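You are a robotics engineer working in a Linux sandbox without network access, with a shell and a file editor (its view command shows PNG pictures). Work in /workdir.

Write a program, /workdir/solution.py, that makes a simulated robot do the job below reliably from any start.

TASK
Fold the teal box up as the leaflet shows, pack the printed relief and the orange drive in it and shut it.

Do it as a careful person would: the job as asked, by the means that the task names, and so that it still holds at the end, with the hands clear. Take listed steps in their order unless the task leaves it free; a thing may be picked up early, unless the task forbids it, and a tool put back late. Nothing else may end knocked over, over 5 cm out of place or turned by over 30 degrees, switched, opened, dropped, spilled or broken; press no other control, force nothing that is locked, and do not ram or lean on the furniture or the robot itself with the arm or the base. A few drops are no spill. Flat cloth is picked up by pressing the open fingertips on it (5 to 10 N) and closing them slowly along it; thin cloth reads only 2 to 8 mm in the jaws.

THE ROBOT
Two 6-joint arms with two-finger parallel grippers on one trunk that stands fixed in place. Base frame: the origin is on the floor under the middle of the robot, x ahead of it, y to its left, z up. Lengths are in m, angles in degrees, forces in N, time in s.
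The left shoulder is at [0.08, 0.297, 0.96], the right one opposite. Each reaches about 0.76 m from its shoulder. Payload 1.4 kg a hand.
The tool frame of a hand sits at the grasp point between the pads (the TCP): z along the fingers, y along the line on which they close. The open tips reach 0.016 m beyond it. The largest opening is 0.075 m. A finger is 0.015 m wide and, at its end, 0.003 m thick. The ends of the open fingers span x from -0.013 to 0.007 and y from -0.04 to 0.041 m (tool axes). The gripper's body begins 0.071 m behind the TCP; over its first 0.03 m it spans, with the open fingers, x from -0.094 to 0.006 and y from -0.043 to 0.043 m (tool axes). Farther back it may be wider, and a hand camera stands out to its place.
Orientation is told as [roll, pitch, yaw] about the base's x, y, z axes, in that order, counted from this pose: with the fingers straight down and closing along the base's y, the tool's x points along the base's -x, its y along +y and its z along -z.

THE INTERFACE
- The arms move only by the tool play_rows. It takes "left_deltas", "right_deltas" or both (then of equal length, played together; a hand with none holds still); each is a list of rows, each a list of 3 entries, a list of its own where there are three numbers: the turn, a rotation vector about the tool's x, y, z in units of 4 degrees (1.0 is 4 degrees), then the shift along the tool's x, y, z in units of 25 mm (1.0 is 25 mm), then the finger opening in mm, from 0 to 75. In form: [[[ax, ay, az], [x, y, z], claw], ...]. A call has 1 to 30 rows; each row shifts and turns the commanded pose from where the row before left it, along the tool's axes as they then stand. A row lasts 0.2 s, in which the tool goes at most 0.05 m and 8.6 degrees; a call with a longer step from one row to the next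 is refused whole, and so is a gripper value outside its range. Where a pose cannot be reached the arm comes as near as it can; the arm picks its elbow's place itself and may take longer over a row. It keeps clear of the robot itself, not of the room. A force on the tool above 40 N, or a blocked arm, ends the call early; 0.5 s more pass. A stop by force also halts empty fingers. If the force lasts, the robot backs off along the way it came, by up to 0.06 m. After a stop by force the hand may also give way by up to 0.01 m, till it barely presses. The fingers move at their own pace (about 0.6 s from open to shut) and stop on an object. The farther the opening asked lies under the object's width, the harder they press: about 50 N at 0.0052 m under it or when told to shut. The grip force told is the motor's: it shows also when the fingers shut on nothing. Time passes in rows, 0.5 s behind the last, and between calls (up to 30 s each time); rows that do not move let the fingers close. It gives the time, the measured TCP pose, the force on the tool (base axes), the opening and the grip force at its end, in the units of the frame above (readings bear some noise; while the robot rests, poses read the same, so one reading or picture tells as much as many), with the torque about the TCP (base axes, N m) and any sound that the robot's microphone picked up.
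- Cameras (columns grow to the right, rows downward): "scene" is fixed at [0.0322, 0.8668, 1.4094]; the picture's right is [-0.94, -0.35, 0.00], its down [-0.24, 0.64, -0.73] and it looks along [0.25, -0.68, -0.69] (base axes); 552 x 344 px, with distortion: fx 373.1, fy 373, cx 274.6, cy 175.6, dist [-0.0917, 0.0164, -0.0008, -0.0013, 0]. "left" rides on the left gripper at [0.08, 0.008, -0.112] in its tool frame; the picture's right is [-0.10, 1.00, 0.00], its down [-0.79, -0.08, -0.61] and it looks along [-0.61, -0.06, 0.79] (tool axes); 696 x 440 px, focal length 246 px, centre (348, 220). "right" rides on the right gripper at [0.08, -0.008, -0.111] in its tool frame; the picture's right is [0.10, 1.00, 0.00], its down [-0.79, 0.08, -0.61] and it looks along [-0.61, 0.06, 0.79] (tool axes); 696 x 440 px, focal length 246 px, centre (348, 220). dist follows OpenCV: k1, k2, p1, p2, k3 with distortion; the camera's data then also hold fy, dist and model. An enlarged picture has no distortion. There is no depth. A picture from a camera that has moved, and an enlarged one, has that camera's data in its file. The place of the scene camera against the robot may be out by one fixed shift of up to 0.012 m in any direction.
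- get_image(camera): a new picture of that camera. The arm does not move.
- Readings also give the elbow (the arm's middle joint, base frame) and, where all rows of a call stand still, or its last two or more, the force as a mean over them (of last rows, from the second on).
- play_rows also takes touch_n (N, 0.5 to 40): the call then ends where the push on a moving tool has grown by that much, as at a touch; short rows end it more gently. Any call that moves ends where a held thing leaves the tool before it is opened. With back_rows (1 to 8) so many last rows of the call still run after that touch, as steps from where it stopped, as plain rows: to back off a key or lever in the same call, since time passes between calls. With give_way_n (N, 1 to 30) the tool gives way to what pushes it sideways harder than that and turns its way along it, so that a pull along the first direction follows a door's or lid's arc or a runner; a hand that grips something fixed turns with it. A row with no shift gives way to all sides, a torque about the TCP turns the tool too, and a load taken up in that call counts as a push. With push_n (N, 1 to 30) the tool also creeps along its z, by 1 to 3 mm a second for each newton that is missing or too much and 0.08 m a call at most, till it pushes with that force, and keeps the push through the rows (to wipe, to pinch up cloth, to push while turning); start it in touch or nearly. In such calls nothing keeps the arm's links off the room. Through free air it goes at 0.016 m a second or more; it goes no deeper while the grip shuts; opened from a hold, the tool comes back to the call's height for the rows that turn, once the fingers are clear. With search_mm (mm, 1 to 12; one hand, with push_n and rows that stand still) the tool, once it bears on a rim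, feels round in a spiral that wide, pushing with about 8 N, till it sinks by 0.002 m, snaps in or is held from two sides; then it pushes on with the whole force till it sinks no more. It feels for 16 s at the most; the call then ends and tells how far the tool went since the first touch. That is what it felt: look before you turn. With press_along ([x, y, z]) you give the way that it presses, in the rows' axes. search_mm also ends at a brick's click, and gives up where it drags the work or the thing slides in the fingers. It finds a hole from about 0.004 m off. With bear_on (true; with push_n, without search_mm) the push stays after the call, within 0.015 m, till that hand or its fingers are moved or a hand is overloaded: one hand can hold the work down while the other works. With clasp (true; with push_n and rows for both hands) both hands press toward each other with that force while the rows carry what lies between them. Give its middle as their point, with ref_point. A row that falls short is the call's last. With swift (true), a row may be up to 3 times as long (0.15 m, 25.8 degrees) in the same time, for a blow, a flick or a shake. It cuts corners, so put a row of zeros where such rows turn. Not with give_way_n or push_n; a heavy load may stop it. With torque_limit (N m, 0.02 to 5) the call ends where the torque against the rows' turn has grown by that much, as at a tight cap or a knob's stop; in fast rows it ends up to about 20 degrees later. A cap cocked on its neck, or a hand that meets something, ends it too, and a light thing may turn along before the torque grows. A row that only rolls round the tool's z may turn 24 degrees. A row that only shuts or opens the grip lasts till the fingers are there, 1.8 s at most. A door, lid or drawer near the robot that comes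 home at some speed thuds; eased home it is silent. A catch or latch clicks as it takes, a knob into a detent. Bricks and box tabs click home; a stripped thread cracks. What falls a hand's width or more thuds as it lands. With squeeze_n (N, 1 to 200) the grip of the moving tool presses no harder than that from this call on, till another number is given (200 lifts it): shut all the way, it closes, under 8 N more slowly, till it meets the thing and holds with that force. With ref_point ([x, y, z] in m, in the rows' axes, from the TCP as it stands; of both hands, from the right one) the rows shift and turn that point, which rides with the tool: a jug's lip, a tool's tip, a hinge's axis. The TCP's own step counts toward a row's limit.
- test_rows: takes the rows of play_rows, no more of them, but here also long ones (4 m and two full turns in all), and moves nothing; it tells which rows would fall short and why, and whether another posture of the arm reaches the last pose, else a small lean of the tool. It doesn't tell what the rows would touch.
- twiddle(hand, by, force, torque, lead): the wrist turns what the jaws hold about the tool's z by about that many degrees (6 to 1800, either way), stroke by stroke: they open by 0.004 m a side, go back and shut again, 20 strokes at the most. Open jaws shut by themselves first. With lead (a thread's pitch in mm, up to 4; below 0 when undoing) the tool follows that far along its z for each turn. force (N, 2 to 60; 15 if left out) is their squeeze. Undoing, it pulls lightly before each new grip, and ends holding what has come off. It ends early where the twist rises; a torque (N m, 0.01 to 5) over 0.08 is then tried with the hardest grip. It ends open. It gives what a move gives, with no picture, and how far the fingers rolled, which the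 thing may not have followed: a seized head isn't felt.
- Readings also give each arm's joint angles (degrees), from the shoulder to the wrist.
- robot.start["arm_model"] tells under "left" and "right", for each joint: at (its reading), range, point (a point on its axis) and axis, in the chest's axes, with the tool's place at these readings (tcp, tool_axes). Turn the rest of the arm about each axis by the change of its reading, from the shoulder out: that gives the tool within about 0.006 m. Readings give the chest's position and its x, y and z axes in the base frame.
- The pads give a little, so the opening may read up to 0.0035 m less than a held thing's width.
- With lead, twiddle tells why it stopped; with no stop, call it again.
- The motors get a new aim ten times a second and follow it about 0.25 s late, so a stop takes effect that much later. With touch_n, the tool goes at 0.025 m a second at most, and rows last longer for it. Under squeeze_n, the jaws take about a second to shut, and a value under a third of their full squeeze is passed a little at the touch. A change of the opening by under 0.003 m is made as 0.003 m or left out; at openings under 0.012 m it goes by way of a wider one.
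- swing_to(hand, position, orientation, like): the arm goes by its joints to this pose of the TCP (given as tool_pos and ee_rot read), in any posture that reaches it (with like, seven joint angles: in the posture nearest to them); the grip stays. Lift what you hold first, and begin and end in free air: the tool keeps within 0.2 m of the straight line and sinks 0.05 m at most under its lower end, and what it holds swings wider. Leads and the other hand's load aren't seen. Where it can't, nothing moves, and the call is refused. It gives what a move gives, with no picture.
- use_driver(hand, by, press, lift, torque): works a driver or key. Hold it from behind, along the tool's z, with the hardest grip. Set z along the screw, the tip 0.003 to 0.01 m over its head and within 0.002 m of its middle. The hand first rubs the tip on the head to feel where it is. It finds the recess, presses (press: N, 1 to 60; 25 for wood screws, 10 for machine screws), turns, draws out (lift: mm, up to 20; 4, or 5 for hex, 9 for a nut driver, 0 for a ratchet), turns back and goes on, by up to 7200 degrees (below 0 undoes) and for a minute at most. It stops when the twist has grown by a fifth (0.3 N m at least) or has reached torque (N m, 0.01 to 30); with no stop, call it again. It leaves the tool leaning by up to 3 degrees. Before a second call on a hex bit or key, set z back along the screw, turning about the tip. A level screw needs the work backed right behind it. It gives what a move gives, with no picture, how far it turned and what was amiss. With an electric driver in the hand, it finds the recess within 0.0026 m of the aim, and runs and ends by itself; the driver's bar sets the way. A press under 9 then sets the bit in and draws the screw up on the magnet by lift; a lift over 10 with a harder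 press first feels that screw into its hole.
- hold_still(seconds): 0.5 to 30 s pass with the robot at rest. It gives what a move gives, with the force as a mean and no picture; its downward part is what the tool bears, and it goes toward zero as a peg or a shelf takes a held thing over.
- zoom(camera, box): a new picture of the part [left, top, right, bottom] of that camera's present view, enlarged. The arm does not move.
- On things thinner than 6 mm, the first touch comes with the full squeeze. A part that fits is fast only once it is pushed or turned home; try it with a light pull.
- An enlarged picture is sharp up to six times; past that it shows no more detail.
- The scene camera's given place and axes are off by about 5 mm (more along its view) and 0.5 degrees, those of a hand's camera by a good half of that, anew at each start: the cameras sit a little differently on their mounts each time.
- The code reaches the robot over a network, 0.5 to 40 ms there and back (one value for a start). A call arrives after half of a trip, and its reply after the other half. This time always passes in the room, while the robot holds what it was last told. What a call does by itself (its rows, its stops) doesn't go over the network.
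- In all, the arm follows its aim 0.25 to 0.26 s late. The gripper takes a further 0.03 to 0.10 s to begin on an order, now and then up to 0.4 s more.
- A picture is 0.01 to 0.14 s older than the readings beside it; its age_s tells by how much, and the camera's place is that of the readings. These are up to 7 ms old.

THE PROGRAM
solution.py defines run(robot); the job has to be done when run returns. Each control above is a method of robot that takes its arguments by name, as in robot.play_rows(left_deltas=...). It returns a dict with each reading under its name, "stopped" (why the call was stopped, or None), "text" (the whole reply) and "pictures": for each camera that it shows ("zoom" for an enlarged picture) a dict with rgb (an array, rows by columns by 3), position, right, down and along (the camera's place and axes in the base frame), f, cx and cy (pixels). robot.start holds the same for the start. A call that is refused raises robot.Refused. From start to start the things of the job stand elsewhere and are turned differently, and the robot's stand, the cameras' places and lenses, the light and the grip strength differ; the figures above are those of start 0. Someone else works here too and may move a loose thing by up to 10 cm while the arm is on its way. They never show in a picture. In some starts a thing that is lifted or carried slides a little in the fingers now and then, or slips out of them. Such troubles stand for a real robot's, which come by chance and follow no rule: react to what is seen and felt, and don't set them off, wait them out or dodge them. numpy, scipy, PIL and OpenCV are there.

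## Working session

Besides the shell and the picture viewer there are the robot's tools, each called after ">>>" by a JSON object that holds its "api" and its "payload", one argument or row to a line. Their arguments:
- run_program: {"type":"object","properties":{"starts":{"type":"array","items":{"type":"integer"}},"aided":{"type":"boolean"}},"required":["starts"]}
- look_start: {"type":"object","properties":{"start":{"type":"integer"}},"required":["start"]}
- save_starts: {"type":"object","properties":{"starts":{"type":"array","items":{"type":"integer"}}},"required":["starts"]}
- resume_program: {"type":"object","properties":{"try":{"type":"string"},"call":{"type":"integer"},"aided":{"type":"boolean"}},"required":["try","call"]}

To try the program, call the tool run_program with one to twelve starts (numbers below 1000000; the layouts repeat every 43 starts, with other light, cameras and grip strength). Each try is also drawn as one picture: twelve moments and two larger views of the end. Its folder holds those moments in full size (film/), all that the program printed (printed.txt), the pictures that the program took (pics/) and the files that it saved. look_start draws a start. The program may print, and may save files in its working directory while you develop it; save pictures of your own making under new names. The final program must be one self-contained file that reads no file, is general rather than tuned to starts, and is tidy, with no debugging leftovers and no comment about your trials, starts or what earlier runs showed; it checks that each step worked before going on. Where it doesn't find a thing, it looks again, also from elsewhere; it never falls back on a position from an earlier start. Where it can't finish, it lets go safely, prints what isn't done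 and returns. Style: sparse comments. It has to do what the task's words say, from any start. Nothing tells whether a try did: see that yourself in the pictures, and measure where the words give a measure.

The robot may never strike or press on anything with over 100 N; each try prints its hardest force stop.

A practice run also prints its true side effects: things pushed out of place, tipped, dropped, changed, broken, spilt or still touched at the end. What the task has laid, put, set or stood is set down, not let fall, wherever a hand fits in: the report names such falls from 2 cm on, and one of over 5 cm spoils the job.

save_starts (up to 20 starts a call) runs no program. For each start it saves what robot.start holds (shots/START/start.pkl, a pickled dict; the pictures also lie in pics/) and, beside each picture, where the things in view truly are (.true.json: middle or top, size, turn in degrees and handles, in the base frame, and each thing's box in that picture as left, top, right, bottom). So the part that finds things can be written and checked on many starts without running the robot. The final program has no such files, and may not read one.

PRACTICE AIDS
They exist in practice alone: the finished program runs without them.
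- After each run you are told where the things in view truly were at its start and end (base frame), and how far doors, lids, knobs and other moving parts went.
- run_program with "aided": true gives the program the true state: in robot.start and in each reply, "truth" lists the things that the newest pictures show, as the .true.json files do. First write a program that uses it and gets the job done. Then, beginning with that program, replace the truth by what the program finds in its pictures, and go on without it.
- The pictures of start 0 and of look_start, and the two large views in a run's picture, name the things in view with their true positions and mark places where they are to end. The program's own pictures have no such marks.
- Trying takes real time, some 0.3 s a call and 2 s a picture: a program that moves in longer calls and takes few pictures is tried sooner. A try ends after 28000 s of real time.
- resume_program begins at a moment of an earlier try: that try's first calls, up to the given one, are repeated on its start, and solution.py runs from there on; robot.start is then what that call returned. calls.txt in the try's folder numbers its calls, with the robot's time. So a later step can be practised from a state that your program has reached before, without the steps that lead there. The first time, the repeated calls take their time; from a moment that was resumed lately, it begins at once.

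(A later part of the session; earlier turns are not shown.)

>>> {"api": "run_program", "payload": {
  "starts": [32,33,34,35,36,37,38,39,40,41,42],
  "aided": false
}}

```text
start 32: the program ran to its end; ended at 1242 s after 800 calls; force stops 1, the hardest at 40 N; side effects: none; picture: runs/123_start32/film.png
truly, at the start (base frame, m): teal box middle [0.429, 0.13, 0.741], turned 15.0 degrees; printed relief middle [0.462, -0.223, 0.752], turned -18.0 degrees; teal box inside top [0.429, 0.131, 0.743], turned 15.0 degrees; orange drive middle [0.521, -0.115, 0.749], turned 146.0 degrees; teal box lid flap middle [0.35, 0.429, 0.741], turned to 0.0 degrees (shut 90.0, open 0.0); teal box left lid wing middle [0.284, 0.313, 0.741], turned to 0.0 degrees (shut 90.0, open 0.0); teal box lid middle [0.375, 0.334, 0.741], turned to 0.0 degrees (shut 90.0, open 0.0); teal box right lid wing middle [0.465, 0.361, 0.741], turned to 0.0 degrees (shut 90.0, open 0.0); teal box left back ear middle [0.302, 0.207, 0.741], turned to 0.0 degrees (shut 90.0, open 0.0); teal box back wall middle [0.401, 0.234, 0.741], turned to -0.0 degrees (shut 90.0, open 0.0); teal box right back ear middle [0.501, 0.26, 0.741], turned to 0.0 degrees (shut 90.0, open 0.0); teal box left side middle [0.33, 0.103, 0.741], turned to 0.0 degrees (shut 90.0, open 0.0)
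truly, at the end (base frame, m): teal box middle [0.357, 0.134, 0.741], turned 2.0 degrees; printed relief middle [0.387, 0.136, 0.755], turned 92.0 degrees; teal box inside top [0.357, 0.136, 0.743], turned 2.0 degrees; orange drive middle [0.321, 0.133, 0.752], turned -88.0 degrees; teal box left back ear middle [0.297, 0.215, 0.763], turned to 89.3 degrees (shut 90.0, open 0.0); teal box back wall middle [0.354, 0.221, 0.763], turned to 87.1 degrees (shut 90.0, open 0.0); teal box right back ear middle [0.411, 0.219, 0.763], turned to 89.3 degrees (shut 90.0, open 0.0); teal box lid middle [0.357, 0.141, 0.783], turned to 93.8 degrees (shut 90.0, open 0.0); teal box left lid wing middle [0.281, 0.135, 0.767], turned to 91.8 degrees (shut 90.0, open 0.0); teal box left side middle [0.276, 0.131, 0.763], turned to 89.3 degrees (shut 90.0, open 0.0); teal box right lid wing middle [0.432, 0.141, 0.767], turned to 96.3 degrees (shut 90.0, open 0.0); teal box right side middle [0.439, 0.137, 0.763], turned to 89.3 degrees (shut 90.0, open 0.0); teal box wall top middle [0.361, 0.05, 0.784], turned to 91.8 degrees (shut 90.0, open 0.0); teal box lid flap middle [0.36, 0.059, 0.765], turned to 85.7 degrees (shut 90.0, open 0.0); teal box left front ear middle [0.306, 0.048, 0.763], turned to 89.5 degrees (shut 90.0, open 0.0); teal box inner wall middle [0.36, 0.054, 0.763], turned to 87.3 degrees (shut 90.0, open 0.0)
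truly, parts that move: teal box lid flap turns from 90 (shut) to 0 (open) degrees: 0 at the start, 0 to 103.2 on the way, 85.7 at the end; teal box left lid wing turns from 90 (shut) to 0 (open) degrees: 0 at the start, 0 to 155.7 on the way, 91.8 at the end; teal box lid turns from 90 (shut) to 0 (open) degrees: 0 at the start, -1.6 to 93.8 on the way, 93.8 at the end; teal box right lid wing turns from 90 (shut) to 0 (open) degrees: 0 at the start, 0 to 163.3 on the way, 96.3 at the end; teal box left back ear turns from 90 (shut) to 0 (open) degrees: 0 at the start, -29.4 to 155.3 on the way, 89.3 at the end; teal box back wall turns from 90 (shut) to 0 (open) degrees: -0 at the start, -0.4 to 90.6 on the way, 87.1 at the end; teal box right back ear turns from 90 (shut) to 0 (open) degrees: 0 at the start, -21.6 to 154.8 on the way, 89.3 at the end; teal box left side turns from 90 (shut) to 0 (open) degrees: 0 at the start, 0 to 148.5 on the way, 89.3 at the end
Trouble: a move was cut short: stopped in row 3 (left hand): the arm was blocked (hand on something outside); the commanded pose is now the measured one
Trouble: a move was cut short: stopped in row 5 (left hand): the force on the tool passed its limit at 40 N (the readings are from after the stop); the commanded pose is now the measured one
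Trouble: a move was cut short: stopped in row 6 (right hand): the held thing left the tool; the commanded pose is now the measured one
Trouble: a move was cut short: stopped in row 5 (right hand): the held thing left the tool; the commanded pose is now the measured one
Trouble: a move was cut short: stopped in row 5 (right hand): the held thing left the tool; the commanded pose is now the measured one
The box is folded, packed and shut.

start 33: the program ran to its end; ended at 1052 s after 630 calls; force stops 0; side effects: none; picture: runs/123_start33/film.png
truly, at the start (base frame, m): teal box middle [0.353, 0.136, 0.741], turned 20.0 degrees; printed relief middle [0.385, -0.214, 0.752], turned 64.0 degrees; teal box inside top [0.352, 0.138, 0.743], turned 20.0 degrees; orange drive middle [0.545, -0.15, 0.749], turned -139.0 degrees; teal box left side middle [0.256, 0.1, 0.741], turned to 0.0 degrees (shut 90.0, open 0.0); teal box front wall middle [0.39, 0.035, 0.741], turned to -0.0 degrees (shut 90.0, open 0.0); teal box back wall middle [0.315, 0.237, 0.741], turned to -0.0 degrees (shut 90.0, open 0.0); teal box left back ear middle [0.219, 0.201, 0.741], turned to 0.0 degrees (shut 90.0, open 0.0); teal box left front ear middle [0.295, -0.003, 0.741], turned to -0.0 degrees (shut 90.0, open 0.0); teal box wall top middle [0.399, 0.011, 0.741], turned to 0.0 degrees (shut 90.0, open 0.0); teal box right side middle [0.449, 0.172, 0.741], turned to 0.0 degrees (shut 90.0, open 0.0); teal box inner wall middle [0.408, -0.012, 0.741], turned to 0.0 degrees (shut 90.0, open 0.0); teal box right back ear middle [0.411, 0.273, 0.741], turned to 0.0 degrees (shut 90.0, open 0.0); teal box right front ear middle [0.488, 0.069, 0.741], turned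 to -0.0 degrees (shut 90.0, open 0.0); teal box lid middle [0.279, 0.334, 0.741], turned to 0.0 degrees (shut 90.0, open 0.0); teal box left lid wing middle [0.19, 0.304, 0.741], turned to 0.0 degrees (shut 90.0, open 0.0)
truly, at the end (base frame, m): teal box middle [0.39, 0.127, 0.741], turned 0.0 degrees; printed relief middle [0.42, 0.133, 0.755], turned 90.0 degrees; teal box inside top [0.39, 0.128, 0.743], turned 0.0 degrees; orange drive middle [0.355, 0.129, 0.752], turned -90.0 degrees; teal box left back ear middle [0.332, 0.21, 0.763], turned to 89.3 degrees (shut 90.0, open 0.0); teal box back wall middle [0.389, 0.214, 0.763], turned to 87.1 degrees (shut 90.0, open 0.0); teal box right back ear middle [0.446, 0.211, 0.763], turned to 89.3 degrees (shut 90.0, open 0.0); teal box lid middle [0.39, 0.134, 0.784], turned to 93.1 degrees (shut 90.0, open 0.0); teal box left lid wing middle [0.313, 0.13, 0.768], turned to 91.4 degrees (shut 90.0, open 0.0); teal box left side middle [0.308, 0.126, 0.763], turned to 90.1 degrees (shut 90.0, open 0.0); teal box right lid wing middle [0.465, 0.132, 0.768], turned to 95.4 degrees (shut 90.0, open 0.0); teal box right side middle [0.471, 0.127, 0.763], turned to 89.8 degrees (shut 90.0, open 0.0); printed vase middle [0.705, -0.4, 0.792], turned -90.0 degrees; teal box lid flap middle [0.39, 0.051, 0.767], turned to 86.3 degrees (shut 90.0, open 0.0); teal box wall top middle [0.39, 0.043, 0.784], turned to 95.0 degrees (shut 90.0, open 0.0); teal box left front ear middle [0.336, 0.043, 0.763], turned to 89.5 degrees (shut 90.0, open 0.0)
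truly, parts that move: teal box left side turns from 90 (shut) to 0 (open) degrees: 0 at the start, 0 to 149.3 on the way, 90.1 at the end; teal box front wall turns from 90 (shut) to 0 (open) degrees: -0 at the start, -0.4 to 91.3 on the way, 89.3 at the end; teal box back wall turns from 90 (shut) to 0 (open) degrees: -0 at the start, -1.4 to 90.6 on the way, 87.1 at the end; teal box left back ear turns from 90 (shut) to 0 (open) degrees: 0 at the start, -33.8 to 156.2 on the way, 89.3 at the end; teal box left front ear turns from 90 (shut) to 0 (open) degrees: -0 at the start, -33.6 to 147.1 on the way, 89.5 at the end; teal box wall top turns from 90 (shut) to 0 (open) degrees: 0 at the start, 0 to 143.1 on the way, 95 at the end; teal box right side turns from 90 (shut) to 0 (open) degrees: 0 at the start, 0 to 139.8 on the way, 89.8 at the end; teal box inner wall turns from 90 (shut) to 0 (open) degrees: 0 at the start, -1.3 to 105.1 on the way, 84 at the end
The box is folded, packed and shut.

start 34: the program ran to its end; ended at 1222 s after 760 calls; force stops 1, the hardest at 40 N; side effects: none; picture: runs/123_start34/film.png
truly, at the start (base frame, m): teal box middle [0.471, 0.238, 0.741], turned -18.0 degrees; printed relief middle [0.306, -0.157, 0.752], turned -151.0 degrees; teal box inside top [0.472, 0.239, 0.743], turned -18.0 degrees; orange drive middle [0.346, -0.021, 0.749], turned 119.0 degrees; teal box left back ear middle [0.408, 0.372, 0.741], turned to 0.0 degrees (shut 90.0, open 0.0); teal box left lid wing middle [0.45, 0.471, 0.741], turned to 0.0 degrees (shut 90.0, open 0.0); teal box left side middle [0.373, 0.27, 0.741], turned to 0.0 degrees (shut 90.0, open 0.0); teal box lid middle [0.538, 0.438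, 0.741], turned to 0.0 degrees (shut 90.0, open 0.0); teal box back wall middle [0.506, 0.341, 0.741], turned to 0.0 degrees (shut 90.0, open 0.0); teal box lid flap middle [0.569, 0.532, 0.741], turned to 0.0 degrees (shut 90.0, open 0.0); teal box left front ear middle [0.339, 0.166, 0.741], turned to -0.0 degrees (shut 90.0, open 0.0)
truly, at the end (base frame, m): teal box middle [0.373, 0.128, 0.741], turned 1.0 degrees; printed relief middle [0.338, 0.131, 0.755], turned -89.0 degrees; teal box inside top [0.373, 0.129, 0.743], turned 1.0 degrees; orange drive middle [0.403, 0.131, 0.752], turned 90.0 degrees; teal box left back ear middle [0.315, 0.21, 0.763], turned to 89.3 degrees (shut 90.0, open 0.0); teal box back wall middle [0.372, 0.215, 0.763], turned to 87.1 degrees (shut 90.0, open 0.0); teal box right back ear middle [0.429, 0.212, 0.763], turned to 89.3 degrees (shut 90.0, open 0.0); teal box lid middle [0.373, 0.135, 0.784], turned to 93.1 degrees (shut 90.0, open 0.0); teal box left lid wing middle [0.296, 0.131, 0.768], turned to 91.0 degrees (shut 90.0, open 0.0); teal box left side middle [0.291, 0.127, 0.763], turned to 89.4 degrees (shut 90.0, open 0.0); teal box right lid wing middle [0.448, 0.133, 0.768], turned to 96.4 degrees (shut 90.0, open 0.0); teal box right side middle [0.455, 0.129, 0.763], turned to 89.4 degrees (shut 90.0, open 0.0); teal box lid flap middle [0.374, 0.052, 0.767], turned to 85.9 degrees (shut 90.0, open 0.0); teal box wall top middle [0.374, 0.044, 0.784], turned to 92.7 degrees (shut 90.0, open 0.0); teal box left front ear middle [0.319, 0.044, 0.763], turned to 89.5 degrees (shut 90.0, open 0.0); teal box inner wall middle [0.374, 0.048, 0.763], turned to 86.8 degrees (shut 90.0, open 0.0)
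truly, parts that move: teal box left back ear turns from 90 (shut) to 0 (open) degrees: 0 at the start, -32.3 to 160.2 on the way, 89.3 at the end; teal box left lid wing turns from 90 (shut) to 0 (open) degrees: 0 at the start, -0.1 to 154 on the way, 91 at the end; teal box left side turns from 90 (shut) to 0 (open) degrees: 0 at the start, 0 to 149 on the way, 89.4 at the end; teal box lid turns from 90 (shut) to 0 (open) degrees: 0 at the start, -1.6 to 93.1 on the way, 93.1 at the end; teal box back wall turns from 90 (shut) to 0 (open) degrees: 0 at the start, -0.4 to 90.7 on the way, 87.1 at the end; teal box lid flap turns from 90 (shut) to 0 (open) degrees: 0 at the start, 0 to 100 on the way, 85.9 at the end; teal box left front ear turns from 90 (shut) to 0 (open) degrees: -0 at the start, -32.1 to 153.5 on the way, 89.5 at the end; teal box front wall turns from 90 (shut) to 0 (open) degrees: -0 at the start, -0.2 to 94.5 on the way, 89.3 at the end
Trouble: a move was cut short: stopped in row 5 (left hand): the force on the tool passed its limit at 40 N (the readings are from after the stop); the commanded pose is now the measured one
Trouble: a move was cut short: stopped in row 5 (right hand): the held thing left the tool; the commanded pose is now the measured one
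The box is folded, packed and shut.

start 35: the program ran to its end; ended at 267 s after 142 calls; force stops 0; side effects: none; picture: runs/123_start35/film.png
truly, at the start (base frame, m): teal box middle [0.336, 0.169, 0.741], turned 9.0 degrees; printed relief middle [0.417, -0.251, 0.752], turned -15.0 degrees; teal box inside top [0.336, 0.171, 0.743], turned 9.0 degrees; orange drive middle [0.483, -0.043, 0.749], turned -46.0 degrees; teal box right side middle [0.438, 0.186, 0.741], turned to 0.0 degrees (shut 90.0, open 0.0); teal box right back ear middle [0.42, 0.292, 0.741], turned to 0.0 degrees (shut 90.0, open 0.0); teal box back wall middle [0.318, 0.276, 0.741], turned to -0.0 degrees (shut 90.0, open 0.0); teal box front wall middle [0.354, 0.062, 0.741], turned to -0.0 degrees (shut 90.0, open 0.0); teal box right front ear middle [0.456, 0.077, 0.741], turned to -0.0 degrees (shut 90.0, open 0.0); teal box left side middle [0.234, 0.152, 0.741], turned to 0.0 degrees (shut 90.0, open 0.0); teal box wall top middle [0.358, 0.038, 0.741], turned to -0.0 degrees (shut 90.0, open 0.0); teal box right lid wing middle [0.393, 0.396, 0.741], turned to 0.0 degrees (shut 90.0, open 0.0); teal box lid middle [0.302, 0.378, 0.741], turned to 0.0 degrees (shut 90.0, open 0.0); teal box inner wall middle [0.362, 0.014, 0.741], turned to 0.0 degrees (shut 90.0, open 0.0); teal box left front ear middle [0.252, 0.044, 0.741], turned to -0.0 degrees (shut 90.0, open 0.0); teal box left lid wing middle [0.209, 0.365, 0.741], turned to 0.0 degrees (shut 90.0, open 0.0)
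truly, at the end (base frame, m): teal box middle [0.336, 0.169, 0.741], turned 9.0 degrees; printed relief middle [0.417, -0.251, 0.752], turned -15.0 degrees; teal box inside top [0.336, 0.171, 0.743], turned 9.0 degrees; orange drive middle [0.483, -0.043, 0.749], turned -46.0 degrees; teal box lid flap middle [0.286, 0.475, 0.741], turned to 0.0 degrees (shut 90.0, open 0.0); teal box lid middle [0.302, 0.378, 0.741], turned to 0.0 degrees (shut 90.0, open 0.0); teal box left lid wing middle [0.209, 0.365, 0.741], turned to 0.0 degrees (shut 90.0, open 0.0); teal box right lid wing middle [0.393, 0.396, 0.741], turned to 0.0 degrees (shut 90.0, open 0.0); teal box back wall middle [0.318, 0.276, 0.741], turned to -0.0 degrees (shut 90.0, open 0.0); teal box left back ear middle [0.217, 0.259, 0.741], turned to 0.0 degrees (shut 90.0, open 0.0); teal box right back ear middle [0.42, 0.292, 0.741], turned to 0.0 degrees (shut 90.0, open 0.0); teal box left side middle [0.234, 0.152, 0.741], turned to 0.0 degrees (shut 90.0, open 0.0); teal box right side middle [0.438, 0.186, 0.741], turned to 0.0 degrees (shut 90.0, open 0.0); leaflet middle [0.665, 0.303, 0.873], turned -90.0 degrees; teal box front wall middle [0.354, 0.062, 0.741], turned to -0.0 degrees (shut 90.0, open 0.0); teal box left front ear middle [0.252, 0.044, 0.741], turned to -0.0 degrees (shut 90.0, open 0.0)
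truly, parts that move: teal box right side turns from 90 (shut) to 0 (open) degrees: 0 at the start, 0 to 0 on the way, 0 at the end; teal box right back ear turns from 90 (shut) to 0 (open) degrees: 0 at the start, 0 to 0 on the way, 0 at the end; teal box back wall turns from 90 (shut) to 0 (open) degrees: -0 at the start, -0 to -0 on the way, -0 at the end; teal box front wall turns from 90 (shut) to 0 (open) degrees: -0 at the start, -0 to -0 on the way, -0 at the end; teal box right front ear turns from 90 (shut) to 0 (open) degrees: -0 at the start, -0 to -0 on the way, -0 at the end; teal box left side turns from 90 (shut) to 0 (open) degrees: 0 at the start, 0 to 0 on the way, 0 at the end; teal box wall top turns from 90 (shut) to 0 (open) degrees: -0 at the start, -0 to -0 on the way, -0 at the end; teal box right lid wing turns from 90 (shut) to 0 (open) degrees: 0 at the start, 0 to 0 on the way, 0 at the end
Trouble: the right hand cannot reach there
Trouble: the right hand cannot reach there
Trouble: the right hand cannot reach there
Trouble: the right hand cannot reach there
Trouble: the right hand cannot reach there
Trouble: the right hand cannot reach there
Trouble: the right hand cannot reach there
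Trouble: the right hand cannot reach there
Not done: raise the sides; fold the ears in; roll the front wall over; raise the wings and the flap; pack the relief and the drive; shut the lid; draw the hands back

start 36: the program ran to its end; ended at 1141 s after 715 calls; force stops 0; side effects: none; picture: runs/123_start36/film.png
truly, at the start (base frame, m): teal box middle [0.443, 0.233, 0.741], turned 33.0 degrees; printed relief middle [0.322, -0.052, 0.752], turned -163.0 degrees; teal box inside top [0.442, 0.234, 0.743], turned 33.0 degrees; orange drive middle [0.466, -0.013, 0.749], turned -48.0 degrees; teal box left back ear middle [0.298, 0.266, 0.741], turned to 0.0 degrees (shut 90.0, open 0.0); teal box left lid wing middle [0.247, 0.36, 0.741], turned to 0.0 degrees (shut 90.0, open 0.0); teal box back wall middle [0.384, 0.323, 0.741], turned to -0.0 degrees (shut 90.0, open 0.0); teal box left side middle [0.357, 0.176, 0.741], turned to 0.0 degrees (shut 90.0, open 0.0); teal box lid middle [0.327, 0.409, 0.741], turned to 0.0 degrees (shut 90.0, open 0.0); teal box right back ear middle [0.47, 0.379, 0.741], turned to 0.0 degrees (shut 90.0, open 0.0); teal box lid flap middle [0.273, 0.492, 0.741], turned to 0.0 degrees (shut 90.0, open 0.0); teal box right lid wing middle [0.404, 0.463, 0.741], turned to 0.0 degrees (shut 90.0, open 0.0); teal box left front ear middle [0.418, 0.084, 0.741], turned to -0.0 degrees (shut 90.0, open 0.0); teal box right side middle [0.529, 0.289, 0.741], turned to 0.0 degrees (shut 90.0, open 0.0); teal box front wall middle [0.503, 0.142, 0.741], turned to -0.0 degrees (shut 90.0, open 0.0); teal box wall top middle [0.516, 0.122, 0.741], turned to -0.0 degrees (shut 90.0, open 0.0)
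truly, at the end (base frame, m): teal box middle [0.373, 0.126, 0.741], turned -2.0 degrees; printed relief middle [0.407, 0.133, 0.755], turned -92.0 degrees; teal box inside top [0.373, 0.127, 0.743], turned -2.0 degrees; orange drive middle [0.341, 0.136, 0.752], turned -91.0 degrees; teal box left back ear middle [0.32, 0.212, 0.763], turned to 89.4 degrees (shut 90.0, open 0.0); teal box back wall middle [0.377, 0.213, 0.763], turned to 87.1 degrees (shut 90.0, open 0.0); teal box right back ear middle [0.434, 0.207, 0.763], turned to 89.3 degrees (shut 90.0, open 0.0); teal box left lid wing middle [0.297, 0.133, 0.767], turned to 91.4 degrees (shut 90.0, open 0.0); teal box lid middle [0.373, 0.133, 0.783], turned to 93.7 degrees (shut 90.0, open 0.0); teal box left side middle [0.292, 0.129, 0.763], turned to 90.1 degrees (shut 90.0, open 0.0); teal box right lid wing middle [0.449, 0.127, 0.767], turned to 94.7 degrees (shut 90.0, open 0.0); teal box right side middle [0.455, 0.122, 0.763], turned to 89.3 degrees (shut 90.0, open 0.0); teal box wall top middle [0.37, 0.042, 0.784], turned to 91.8 degrees (shut 90.0, open 0.0); teal box lid flap middle [0.37, 0.051, 0.765], turned to 85.6 degrees (shut 90.0, open 0.0); teal box left front ear middle [0.315, 0.045, 0.763], turned to 89.5 degrees (shut 90.0, open 0.0); teal box inner wall middle [0.37, 0.046, 0.763], turned to 87.5 degrees (shut 90.0, open 0.0)
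truly, parts that move: teal box left back ear turns from 90 (shut) to 0 (open) degrees: 0 at the start, -32.8 to 162 on the way, 89.4 at the end; teal box left lid wing turns from 90 (shut) to 0 (open) degrees: 0 at the start, 0 to 154.5 on the way, 91.4 at the end; teal box back wall turns from 90 (shut) to 0 (open) degrees: -0 at the start, -5 to 90.8 on the way, 87.1 at the end; teal box left side turns from 90 (shut) to 0 (open) degrees: 0 at the start, 0 to 149.1 on the way, 90.1 at the end; teal box lid turns from 90 (shut) to 0 (open) degrees: 0 at the start, -1.1 to 93.7 on the way, 93.7 at the end; teal box right back ear turns from 90 (shut) to 0 (open) degrees: 0 at the start, -17.8 to 161.8 on the way, 89.3 at the end; teal box lid flap turns from 90 (shut) to 0 (open) degrees: 0 at the start, 0 to 93.8 on the way, 85.6 at the end; teal box right lid wing turns from 90 (shut) to 0 (open) degrees: 0 at the start, 0 to 160.6 on the way, 94.7 at the end
The box is folded, packed and shut.

start 37: the program ran to its end; ended at 80 s after 70 calls; force stops 0; side effects: none; picture: runs/123_start37/film.png
truly, at the start (base frame, m): teal box middle [0.277, 0.264, 0.741], turned 13.0 degrees; printed relief middle [0.309, -0.03, 0.752], turned 57.0 degrees; teal box inside top [0.277, 0.265, 0.743], turned 13.0 degrees; orange drive middle [0.572, -0.012, 0.749], turned 178.0 degrees; teal box right side middle [0.378, 0.287, 0.741], turned to 0.0 degrees (shut 90.0, open 0.0); teal box back wall middle [0.252, 0.369, 0.741], turned to -0.0 degrees (shut 90.0, open 0.0); teal box left side middle [0.177, 0.24, 0.741], turned to 0.0 degrees (shut 90.0, open 0.0); teal box front wall middle [0.302, 0.158, 0.741], turned to -0.0 degrees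 (shut 90.0, open 0.0); teal box right back ear middle [0.353, 0.392, 0.741], turned to 0.0 degrees (shut 90.0, open 0.0); teal box wall top middle [0.307, 0.134, 0.741], turned to 0.0 degrees (shut 90.0, open 0.0); teal box left back ear middle [0.152, 0.345, 0.741], turned to 0.0 degrees (shut 90.0, open 0.0); teal box right front ear middle [0.402, 0.18, 0.741], turned to -0.0 degrees (shut 90.0, open 0.0); teal box left front ear middle [0.202, 0.133, 0.741], turned to -0.0 degrees (shut 90.0, open 0.0); teal box inner wall middle [0.313, 0.11, 0.741], turned to 0.0 degrees (shut 90.0, open 0.0); teal box lid middle [0.229, 0.47, 0.741], turned to 0.0 degrees (shut 90.0, open 0.0); teal box right lid wing middle [0.319, 0.494, 0.741], turned to 0.0 degrees (shut 90.0, open 0.0)
truly, at the end (base frame, m): teal box middle [0.277, 0.264, 0.741], turned 13.0 degrees; printed relief middle [0.309, -0.03, 0.752], turned 57.0 degrees; teal box inside top [0.277, 0.265, 0.743], turned 13.0 degrees; orange drive middle [0.572, -0.012, 0.749], turned 178.0 degrees; teal box right lid wing middle [0.319, 0.494, 0.741], turned to 0.0 degrees (shut 90.0, open 0.0); teal box lid middle [0.229, 0.47, 0.741], turned to 0.0 degrees (shut 90.0, open 0.0); teal box right back ear middle [0.353, 0.392, 0.741], turned to 0.0 degrees (shut 90.0, open 0.0); teal box back wall middle [0.252, 0.369, 0.741], turned to -0.0 degrees (shut 90.0, open 0.0); teal box lid flap middle [0.207, 0.565, 0.741], turned to 0.0 degrees (shut 90.0, open 0.0); teal box left lid wing middle [0.137, 0.451, 0.741], turned to 0.0 degrees (shut 90.0, open 0.0); teal box left back ear middle [0.152, 0.345, 0.741], turned to 0.0 degrees (shut 90.0, open 0.0); teal box right side middle [0.378, 0.287, 0.741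], turned to 0.0 degrees (shut 90.0, open 0.0); teal box front wall middle [0.302, 0.158, 0.741], turned to -0.0 degrees (shut 90.0, open 0.0); teal box right front ear middle [0.402, 0.18, 0.741], turned to -0.0 degrees (shut 90.0, open 0.0); teal box wall top middle [0.307, 0.134, 0.741], turned to 0.0 degrees (shut 90.0, open 0.0); leaflet middle [0.638, 0.297, 0.873], turned -77.0 degrees
truly, parts that move: teal box right side turns from 90 (shut) to 0 (open) degrees: 0 at the start, 0 to 0 on the way, 0 at the end; teal box back wall turns from 90 (shut) to 0 (open) degrees: -0 at the start, -0 to -0 on the way, -0 at the end; teal box left side turns from 90 (shut) to 0 (open) degrees: 0 at the start, 0 to 0 on the way, 0 at the end; teal box front wall turns from 90 (shut) to 0 (open) degrees: -0 at the start, -0 to -0 on the way, -0 at the end; teal box right back ear turns from 90 (shut) to 0 (open) degrees: 0 at the start, 0 to 0 on the way, 0 at the end; teal box wall top turns from 90 (shut) to 0 (open) degrees: 0 at the start, 0 to 0 on the way, 0 at the end; teal box left back ear turns from 90 (shut) to 0 (open) degrees: 0 at the start, 0 to 0 on the way, 0 at the end; teal box right front ear turns from 90 (shut) to 0 (open) degrees: -0 at the start, -0 to -0 on the way, -0 at the end
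Trouble: the left hand cannot see the box
Trouble: the left hand cannot see the box
Trouble: the left hand cannot see the box
Trouble: the left hand cannot see the box
Trouble: the left hand cannot see the box
Trouble: the left hand cannot see the box
Trouble: the left hand cannot see the box
Trouble: the left hand cannot see the box
Not done: find the box and the things; raise the sides; fold the ears in; roll the front wall over; raise the wings and the flap; pack the relief and the drive; shut the lid; draw the hands back

start 38: the program ran to its end; ended at 1326 s after 838 calls; force stops 1, the hardest at 40 N; side effects: none; picture: runs/123_start38/film.png
truly, at the start (base frame, m): teal box middle [0.324, 0.207, 0.741], turned -10.0 degrees; printed relief middle [0.393, -0.039, 0.752], turned 129.0 degrees; teal box inside top [0.325, 0.209, 0.743], turned -10.0 degrees; orange drive middle [0.605, -0.018, 0.749], turned 54.0 degrees; teal box back wall middle [0.344, 0.314, 0.741], turned to -0.0 degrees (shut 90.0, open 0.0); teal box left back ear middle [0.242, 0.331, 0.741], turned to 0.0 degrees (shut 90.0, open 0.0); teal box left side middle [0.223, 0.225, 0.741], turned to 0.0 degrees (shut 90.0, open 0.0); teal box right back ear middle [0.445, 0.295, 0.741], turned to 0.0 degrees (shut 90.0, open 0.0); teal box right side middle [0.426, 0.189, 0.741], turned to 0.0 degrees (shut 90.0, open 0.0); teal box lid middle [0.362, 0.415, 0.741], turned to 0.0 degrees (shut 90.0, open 0.0); teal box front wall middle [0.305, 0.1, 0.741], turned to -0.0 degrees (shut 90.0, open 0.0); teal box left lid wing middle [0.27, 0.434, 0.741], turned to 0.0 degrees (shut 90.0, open 0.0); teal box right lid wing middle [0.454, 0.401, 0.741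], turned to 0.0 degrees (shut 90.0, open 0.0); teal box wall top middle [0.301, 0.076, 0.741], turned to 0.0 degrees (shut 90.0, open 0.0); teal box left front ear middle [0.203, 0.117, 0.741], turned to -0.0 degrees (shut 90.0, open 0.0); teal box right front ear middle [0.406, 0.08, 0.741], turned to -0.0 degrees (shut 90.0, open 0.0)
truly, at the end (base frame, m): teal box middle [0.392, 0.143, 0.741], turned 0.0 degrees; printed relief middle [0.424, 0.15, 0.755], turned 91.0 degrees; teal box inside top [0.392, 0.145, 0.743], turned 0.0 degrees; orange drive middle [0.359, 0.147, 0.752], turned 91.0 degrees; teal box left back ear middle [0.335, 0.227, 0.763], turned to 89.3 degrees (shut 90.0, open 0.0); teal box back wall middle [0.392, 0.231, 0.763], turned to 87.0 degrees (shut 90.0, open 0.0); teal box right back ear middle [0.45, 0.227, 0.763], turned to 89.3 degrees (shut 90.0, open 0.0); teal box left lid wing middle [0.316, 0.147, 0.768], turned to 91.4 degrees (shut 90.0, open 0.0); teal box lid middle [0.392, 0.15, 0.784], turned to 93.0 degrees (shut 90.0, open 0.0); teal box left side middle [0.311, 0.143, 0.763], turned to 89.1 degrees (shut 90.0, open 0.0); teal box right lid wing middle [0.469, 0.148, 0.768], turned to 92.9 degrees (shut 90.0, open 0.0); teal box right side middle [0.474, 0.143, 0.763], turned to 89.1 degrees (shut 90.0, open 0.0); teal box left front ear middle [0.338, 0.06, 0.763], turned to 89.5 degrees (shut 90.0, open 0.0); teal box wall top middle [0.393, 0.06, 0.785], turned to 88.5 degrees (shut 90.0, open 0.0); teal box lid flap middle [0.393, 0.068, 0.767], turned to 86.1 degrees (shut 90.0, open 0.0); teal box inner wall middle [0.393, 0.063, 0.764], turned to 90.9 degrees (shut 90.0, open 0.0)
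truly, parts that move: teal box back wall turns from 90 (shut) to 0 (open) degrees: -0 at the start, -0.5 to 90.6 on the way, 87 at the end; teal box left back ear turns from 90 (shut) to 0 (open) degrees: 0 at the start, -9 to 155.4 on the way, 89.3 at the end; teal box left side turns from 90 (shut) to 0 (open) degrees: 0 at the start, 0 to 140.3 on the way, 89.1 at the end; teal box right back ear turns from 90 (shut) to 0 (open) degrees: 0 at the start, -8.4 to 153.4 on the way, 89.3 at the end; teal box right side turns from 90 (shut) to 0 (open) degrees: 0 at the start, 0 to 140 on the way, 89.1 at the end; teal box lid turns from 90 (shut) to 0 (open) degrees: 0 at the start, -0.9 to 93 on the way, 93 at the end; teal box front wall turns from 90 (shut) to 0 (open) degrees: -0 at the start, -0.2 to 93.8 on the way, 89.3 at the end; teal box left lid wing turns from 90 (shut) to 0 (open) degrees: 0 at the start, 0 to 154.3 on the way, 91.4 at the end
Trouble: the left hand cannot see the box
Trouble: a move was cut short: out of reach
Trouble: a move was cut short: stopped in row 12 (left hand): the force on the tool passed its limit at 40 N (the readings are from after the stop); the commanded pose is now the measured one
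The box is folded, packed and shut.

start 39: the program ran to its end; ended at 1203 s after 781 calls; force stops 2, the hardest at 40 N; side effects: none; picture: runs/123_start39/film.png
truly, at the start (base frame, m): teal box middle [0.411, 0.227, 0.741], turned 16.0 degrees; printed relief middle [0.397, -0.012, 0.752], turned -171.0 degrees; teal box inside top [0.411, 0.229, 0.743], turned 16.0 degrees; orange drive middle [0.532, -0.004, 0.749], turned -146.0 degrees; teal box left back ear middle [0.283, 0.302, 0.741], turned to 0.0 degrees (shut 90.0, open 0.0); teal box left side middle [0.312, 0.199, 0.741], turned to 0.0 degrees (shut 90.0, open 0.0); teal box back wall middle [0.382, 0.331, 0.741], turned to -0.0 degrees (shut 90.0, open 0.0); teal box left lid wing middle [0.263, 0.407, 0.741], turned to 0.0 degrees (shut 90.0, open 0.0); teal box left front ear middle [0.342, 0.093, 0.741], turned to -0.0 degrees (shut 90.0, open 0.0); teal box lid middle [0.353, 0.43, 0.741], turned to 0.0 degrees (shut 90.0, open 0.0); teal box front wall middle [0.441, 0.123, 0.741], turned to -0.0 degrees (shut 90.0, open 0.0); teal box right back ear middle [0.481, 0.358, 0.741], turned to 0.0 degrees (shut 90.0, open 0.0); teal box right side middle [0.51, 0.255, 0.741], turned to 0.0 degrees (shut 90.0, open 0.0); teal box wall top middle [0.447, 0.099, 0.741], turned to -0.0 degrees (shut 90.0, open 0.0); teal box right lid wing middle [0.443, 0.458, 0.741], turned to 0.0 degrees (shut 90.0, open 0.0); teal box inner wall middle [0.454, 0.075, 0.741], turned to 0.0 degrees (shut 90.0, open 0.0)
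truly, at the end (base frame, m): teal box middle [0.368, 0.158, 0.741], turned 1.0 degrees; printed relief middle [0.4, 0.167, 0.755], turned -89.0 degrees; teal box inside top [0.368, 0.16, 0.743], turned 1.0 degrees; orange drive middle [0.332, 0.163, 0.752], turned -90.0 degrees; teal box left back ear middle [0.309, 0.241, 0.763], turned to 89.3 degrees (shut 90.0, open 0.0); teal box back wall middle [0.366, 0.246, 0.763], turned to 87.1 degrees (shut 90.0, open 0.0); teal box right back ear middle [0.424, 0.242, 0.763], turned to 89.3 degrees (shut 90.0, open 0.0); teal box lid middle [0.367, 0.165, 0.784], turned to 93.0 degrees (shut 90.0, open 0.0); teal box left lid wing middle [0.292, 0.161, 0.768], turned to 93.7 degrees (shut 90.0, open 0.0); teal box left side middle [0.286, 0.157, 0.763], turned to 89.2 degrees (shut 90.0, open 0.0); teal box right lid wing middle [0.443, 0.163, 0.768], turned to 96.8 degrees (shut 90.0, open 0.0); teal box right side middle [0.449, 0.159, 0.763], turned to 89.2 degrees (shut 90.0, open 0.0); teal box wall top middle [0.369, 0.074, 0.784], turned to 90.7 degrees (shut 90.0, open 0.0); teal box lid flap middle [0.369, 0.083, 0.767], turned to 86.4 degrees (shut 90.0, open 0.0); teal box left front ear middle [0.314, 0.074, 0.763], turned to 89.5 degrees (shut 90.0, open 0.0); teal box inner wall middle [0.369, 0.078, 0.763], turned to 88.4 degrees (shut 90.0, open 0.0)
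truly, parts that move: teal box left back ear turns from 90 (shut) to 0 (open) degrees: 0 at the start, -12.4 to 156.9 on the way, 89.3 at the end; teal box left side turns from 90 (shut) to 0 (open) degrees: 0 at the start, 0 to 141.9 on the way, 89.2 at the end; teal box back wall turns from 90 (shut) to 0 (open) degrees: -0 at the start, -0.3 to 90.6 on the way, 87.1 at the end; teal box left lid wing turns from 90 (shut) to 0 (open) degrees: 0 at the start, 0 to 158.2 on the way, 93.7 at the end; teal box left front ear turns from 90 (shut) to 0 (open) degrees: -0 at the start, -12.1 to 149.1 on the way, 89.5 at the end; teal box lid turns from 90 (shut) to 0 (open) degrees: 0 at the start, -1.1 to 93 on the way, 93 at the end; teal box front wall turns from 90 (shut) to 0 (open) degrees: -0 at the start, -0.1 to 92.2 on the way, 89.3 at the end; teal box right back ear turns from 90 (shut) to 0 (open) degrees: 0 at the start, -6.8 to 154.1 on the way, 89.3 at the end
Trouble: a move was cut short: stopped in row 4 (left hand): the force on the tool passed its limit at 40 N (the readings are from after the stop); the commanded pose is now the measured one
Trouble: a move was cut short: stopped in row 11 (left hand): the force on the tool passed its limit at 40 N (the readings are from after the stop); the commanded pose is now the measured one
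Trouble: a move was cut short: stopped in row 6 (right hand): the held thing left the tool; the commanded pose is now the measured one
The box is folded, packed and shut.

start 40: the program ran to its end; ended at 1284 s after 794 calls; force stops 0; side effects: none; picture: runs/123_start40/film.png
truly, at the start (base frame, m): teal box middle [0.493, 0.187, 0.741], turned -25.0 degrees; printed relief middle [0.396, -0.078, 0.752], turned 29.0 degrees; teal box inside top [0.494, 0.189, 0.743], turned -25.0 degrees; orange drive middle [0.573, -0.204, 0.749], turned -20.0 degrees; teal box left side middle [0.4, 0.231, 0.741], turned to 0.0 degrees (shut 90.0, open 0.0); teal box left front ear middle [0.353, 0.131, 0.741], turned to -0.0 degrees (shut 90.0, open 0.0); teal box inner wall middle [0.427, 0.044, 0.741], turned to 0.0 degrees (shut 90.0, open 0.0); teal box wall top middle [0.437, 0.067, 0.741], turned to -0.0 degrees (shut 90.0, open 0.0); teal box front wall middle [0.448, 0.089, 0.741], turned to -0.0 degrees (shut 90.0, open 0.0); teal box left back ear middle [0.446, 0.328, 0.741], turned to 0.0 degrees (shut 90.0, open 0.0); teal box right front ear middle [0.54, 0.044, 0.741], turned to -0.0 degrees (shut 90.0, open 0.0); teal box back wall middle [0.539, 0.285, 0.741], turned to -0.0 degrees (shut 90.0, open 0.0); teal box right side middle [0.587, 0.144, 0.741], turned to 0.0 degrees (shut 90.0, open 0.0); teal box left lid wing middle [0.499, 0.421, 0.741], turned to 0.0 degrees (shut 90.0, open 0.0); teal box lid middle [0.583, 0.379, 0.741], turned to 0.0 degrees (shut 90.0, open 0.0); teal box right back ear middle [0.632, 0.241, 0.741], turned to 0.0 degrees (shut 90.0, open 0.0)
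truly, at the end (base frame, m): teal box middle [0.413, 0.132, 0.741], turned 3.0 degrees; printed relief middle [0.444, 0.14, 0.755], turned 92.0 degrees; teal box inside top [0.413, 0.134, 0.743], turned 3.0 degrees; orange drive middle [0.378, 0.135, 0.752], turned 93.0 degrees; teal box left back ear middle [0.352, 0.213, 0.763], turned to 89.3 degrees (shut 90.0, open 0.0); teal box back wall middle [0.409, 0.219, 0.763], turned to 87.1 degrees (shut 90.0, open 0.0); teal box right back ear middle [0.466, 0.218, 0.763], turned to 89.3 degrees (shut 90.0, open 0.0); teal box left lid wing middle [0.337, 0.132, 0.768], turned to 91.9 degrees (shut 90.0, open 0.0); teal box lid middle [0.413, 0.139, 0.784], turned to 93.0 degrees (shut 90.0, open 0.0); teal box left side middle [0.332, 0.128, 0.763], turned to 89.7 degrees (shut 90.0, open 0.0); teal box right lid wing middle [0.488, 0.14, 0.768], turned to 95.8 degrees (shut 90.0, open 0.0); teal box right side middle [0.495, 0.136, 0.763], turned to 89.4 degrees (shut 90.0, open 0.0); teal box left front ear middle [0.363, 0.046, 0.763], turned to 89.5 degrees (shut 90.0, open 0.0); teal box lid flap middle [0.417, 0.057, 0.767], turned to 86.3 degrees (shut 90.0, open 0.0); teal box wall top middle [0.417, 0.048, 0.784], turned to 92.6 degrees (shut 90.0, open 0.0); teal box inner wall middle [0.417, 0.052, 0.763], turned to 86.5 degrees (shut 90.0, open 0.0)
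truly, parts that move: teal box left side turns from 90 (shut) to 0 (open) degrees: 0 at the start, 0 to 148.3 on the way, 89.7 at the end; teal box left front ear turns from 90 (shut) to 0 (open) degrees: -0 at the start, -28.1 to 149.3 on the way, 89.5 at the end; teal box inner wall turns from 90 (shut) to 0 (open) degrees: 0 at the start, -1.2 to 106.1 on the way, 86.5 at the end; teal box wall top turns from 90 (shut) to 0 (open) degrees: -0 at the start, -0 to 137.8 on the way, 92.6 at the end; teal box front wall turns from 90 (shut) to 0 (open) degrees: -0 at the start, -0.2 to 94.3 on the way, 89.3 at the end; teal box left back ear turns from 90 (shut) to 0 (open) degrees: 0 at the start, -28.7 to 155.8 on the way, 89.3 at the end; teal box right front ear turns from 90 (shut) to 0 (open) degrees: -0 at the start, -9.5 to 144.7 on the way, 89.5 at the end; teal box back wall turns from 90 (shut) to 0 (open) degrees: -0 at the start, -0.7 to 90.6 on the way, 87.1 at the end
Trouble: a move was cut short: stopped in row 3 (right hand): the held thing left the tool; the commanded pose is now the measured one
Trouble: a move was cut short: stopped in row 10 (right hand): the held thing left the tool; the commanded pose is now the measured one
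The box is folded, packed and shut.

start 41: the program ran to its end; ended at 1210 s after 765 calls; force stops 0; side effects: none; picture: runs/123_start41/film.png
truly, at the start (base frame, m): teal box middle [0.353, 0.279, 0.741], turned 30.0 degrees; printed relief middle [0.316, 0.037, 0.752], turned 145.0 degrees; teal box inside top [0.352, 0.28, 0.743], turned 30.0 degrees; orange drive middle [0.379, -0.1, 0.749], turned 46.0 degrees; teal box back wall middle [0.298, 0.373, 0.741], turned to -0.0 degrees (shut 90.0, open 0.0); teal box right side middle [0.442, 0.331, 0.741], turned to 0.0 degrees (shut 90.0, open 0.0); teal box right back ear middle [0.388, 0.424, 0.741], turned to 0.0 degrees (shut 90.0, open 0.0); teal box left side middle [0.263, 0.227, 0.741], turned to 0.0 degrees (shut 90.0, open 0.0); teal box left back ear middle [0.21, 0.32, 0.741], turned to 0.0 degrees (shut 90.0, open 0.0); teal box front wall middle [0.407, 0.185, 0.741], turned to -0.0 degrees (shut 90.0, open 0.0); teal box lid middle [0.247, 0.462, 0.741], turned to 0.0 degrees (shut 90.0, open 0.0); teal box wall top middle [0.419, 0.164, 0.741], turned to -0.0 degrees (shut 90.0, open 0.0); teal box right lid wing middle [0.326, 0.511, 0.741], turned to 0.0 degrees (shut 90.0, open 0.0); teal box right front ear middle [0.497, 0.235, 0.741], turned to -0.0 degrees (shut 90.0, open 0.0); teal box left front ear middle [0.319, 0.132, 0.741], turned to -0.0 degrees (shut 90.0, open 0.0); teal box inner wall middle [0.432, 0.142, 0.741], turned to 0.0 degrees (shut 90.0, open 0.0)
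truly, at the end (base frame, m): teal box middle [0.398, 0.136, 0.741], turned 0.0 degrees; printed relief middle [0.43, 0.143, 0.755], turned 90.0 degrees; teal box inside top [0.398, 0.138, 0.743], turned 0.0 degrees; orange drive middle [0.365, 0.143, 0.752], turned 91.0 degrees; teal box left back ear middle [0.34, 0.219, 0.763], turned to 89.3 degrees (shut 90.0, open 0.0); teal box back wall middle [0.397, 0.224, 0.763], turned to 87.1 degrees (shut 90.0, open 0.0); teal box right back ear middle [0.455, 0.22, 0.763], turned to 89.3 degrees (shut 90.0, open 0.0); teal box left lid wing middle [0.322, 0.14, 0.768], turned to 92.3 degrees (shut 90.0, open 0.0); teal box lid middle [0.398, 0.143, 0.784], turned to 93.0 degrees (shut 90.0, open 0.0); teal box left side middle [0.316, 0.135, 0.763], turned to 89.3 degrees (shut 90.0, open 0.0); teal box right lid wing middle [0.473, 0.141, 0.768], turned to 95.9 degrees (shut 90.0, open 0.0); leaflet middle [0.652, 0.3, 0.873], turned -80.0 degrees; teal box right side middle [0.48, 0.137, 0.763], turned to 89.3 degrees (shut 90.0, open 0.0); teal box lid flap middle [0.399, 0.061, 0.767], turned to 86.3 degrees (shut 90.0, open 0.0); teal box wall top middle [0.399, 0.053, 0.784], turned to 91.9 degrees (shut 90.0, open 0.0); teal box left front ear middle [0.344, 0.052, 0.763], turned to 89.5 degrees (shut 90.0, open 0.0)
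truly, parts that move: teal box back wall turns from 90 (shut) to 0 (open) degrees: -0 at the start, -1.3 to 90.6 on the way, 87.1 at the end; teal box right side turns from 90 (shut) to 0 (open) degrees: 0 at the start, 0 to 140.6 on the way, 89.3 at the end; teal box right back ear turns from 90 (shut) to 0 (open) degrees: 0 at the start, -9.5 to 160.1 on the way, 89.3 at the end; teal box left side turns from 90 (shut) to 0 (open) degrees: 0 at the start, 0 to 147.7 on the way, 89.3 at the end; teal box left back ear turns from 90 (shut) to 0 (open) degrees: 0 at the start, -27.7 to 159.6 on the way, 89.3 at the end; teal box front wall turns from 90 (shut) to 0 (open) degrees: -0 at the start, -0.3 to 92.3 on the way, 89.3 at the end; teal box lid turns from 90 (shut) to 0 (open) degrees: 0 at the start, -1 to 93 on the way, 93 at the end; teal box wall top turns from 90 (shut) to 0 (open) degrees: -0 at the start, -0.1 to 137.9 on the way, 91.9 at the end
The box is folded, packed and shut.

start 42: the program ran to its end; ended at 81 s after 70 calls; force stops 0; side effects: none; picture: runs/123_start42/film.png
truly, at the start (base frame, m): teal box middle [0.268, 0.194, 0.741], turned 17.0 degrees; printed relief middle [0.269, -0.057, 0.752], turned -77.0 degrees; teal box inside top [0.267, 0.196, 0.743], turned 17.0 degrees; orange drive middle [0.493, -0.017, 0.749], turned -54.0 degrees; teal box back wall middle [0.236, 0.298, 0.741], turned to -0.0 degrees (shut 90.0, open 0.0); teal box right back ear middle [0.335, 0.327, 0.741], turned to 0.0 degrees (shut 90.0, open 0.0); teal box right side middle [0.367, 0.224, 0.741], turned to 0.0 degrees (shut 90.0, open 0.0); teal box lid middle [0.207, 0.396, 0.741], turned to 0.0 degrees (shut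 90.0, open 0.0); teal box right lid wing middle [0.295, 0.426, 0.741], turned to 0.0 degrees (shut 90.0, open 0.0); teal box left side middle [0.169, 0.164, 0.741], turned to 0.0 degrees (shut 90.0, open 0.0); teal box front wall middle [0.299, 0.09, 0.741], turned to -0.0 degrees (shut 90.0, open 0.0); teal box right front ear middle [0.398, 0.118, 0.741], turned to -0.0 degrees (shut 90.0, open 0.0); teal box wall top middle [0.306, 0.067, 0.741], turned to -0.0 degrees (shut 90.0, open 0.0); teal box left lid wing middle [0.116, 0.372, 0.741], turned to 0.0 degrees (shut 90.0, open 0.0); teal box inner wall middle [0.313, 0.043, 0.741], turned to 0.0 degrees (shut 90.0, open 0.0); teal box left front ear middle [0.201, 0.059, 0.741], turned to -0.0 degrees (shut 90.0, open 0.0)
truly, at the end (base frame, m): teal box middle [0.268, 0.194, 0.741], turned 17.0 degrees; printed relief middle [0.269, -0.057, 0.752], turned -77.0 degrees; teal box inside top [0.267, 0.196, 0.743], turned 17.0 degrees; orange drive middle [0.493, -0.017, 0.749], turned -54.0 degrees; teal box right lid wing middle [0.295, 0.426, 0.741], turned to 0.0 degrees (shut 90.0, open 0.0); teal box lid middle [0.207, 0.396, 0.741], turned to 0.0 degrees (shut 90.0, open 0.0); teal box right back ear middle [0.335, 0.327, 0.741], turned to 0.0 degrees (shut 90.0, open 0.0); teal box lid flap middle [0.178, 0.49, 0.741], turned to 0.0 degrees (shut 90.0, open 0.0); teal box back wall middle [0.236, 0.298, 0.741], turned to -0.0 degrees (shut 90.0, open 0.0); teal box left lid wing middle [0.116, 0.372, 0.741], turned to 0.0 degrees (shut 90.0, open 0.0); teal box right side middle [0.367, 0.224, 0.741], turned to 0.0 degrees (shut 90.0, open 0.0); leaflet middle [0.615, 0.311, 0.873], turned -88.0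 degrees; teal box right front ear middle [0.398, 0.118, 0.741], turned to -0.0 degrees (shut 90.0, open 0.0); teal box front wall middle [0.299, 0.09, 0.741], turned to -0.0 degrees (shut 90.0, open 0.0); teal box wall top middle [0.306, 0.067, 0.741], turned to -0.0 degrees (shut 90.0, open 0.0); teal box left front ear middle [0.201, 0.059, 0.741], turned to -0.0 degrees (shut 90.0, open 0.0)
truly, parts that move: teal box back wall turns from 90 (shut) to 0 (open) degrees: -0 at the start, -0 to -0 on the way, -0 at the end; teal box right back ear turns from 90 (shut) to 0 (open) degrees: 0 at the start, 0 to 0 on the way, 0 at the end; teal box right side turns from 90 (shut) to 0 (open) degrees: 0 at the start, 0 to 0 on the way, 0 at the end; teal box lid turns from 90 (shut) to 0 (open) degrees: 0 at the start, 0 to 0 on the way, 0 at the end; teal box right lid wing turns from 90 (shut) to 0 (open) degrees: 0 at the start, 0 to 0 on the way, 0 at the end; teal box left side turns from 90 (shut) to 0 (open) degrees: 0 at the start, 0 to 0 on the way, 0 at the end; teal box front wall turns from 90 (shut) to 0 (open) degrees: -0 at the start, -0 to -0 on the way, -0 at the end; teal box right front ear turns from 90 (shut) to 0 (open) degrees: -0 at the start, -0 to -0 on the way, -0 at the end
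Trouble: the left hand cannot see the box
Trouble: the left hand cannot see the box
Trouble: the left hand cannot see the box
Trouble: the left hand cannot see the box
Trouble: the left hand cannot see the box
Trouble: the left hand cannot see the box
Trouble: the left hand cannot see the box
Trouble: the left hand cannot see the box
Not done: find the box and the things; raise the sides; fold the ears in; roll the front wall over; raise the wings and the flap; pack the relief and the drive; shut the lid; draw the hands back
```

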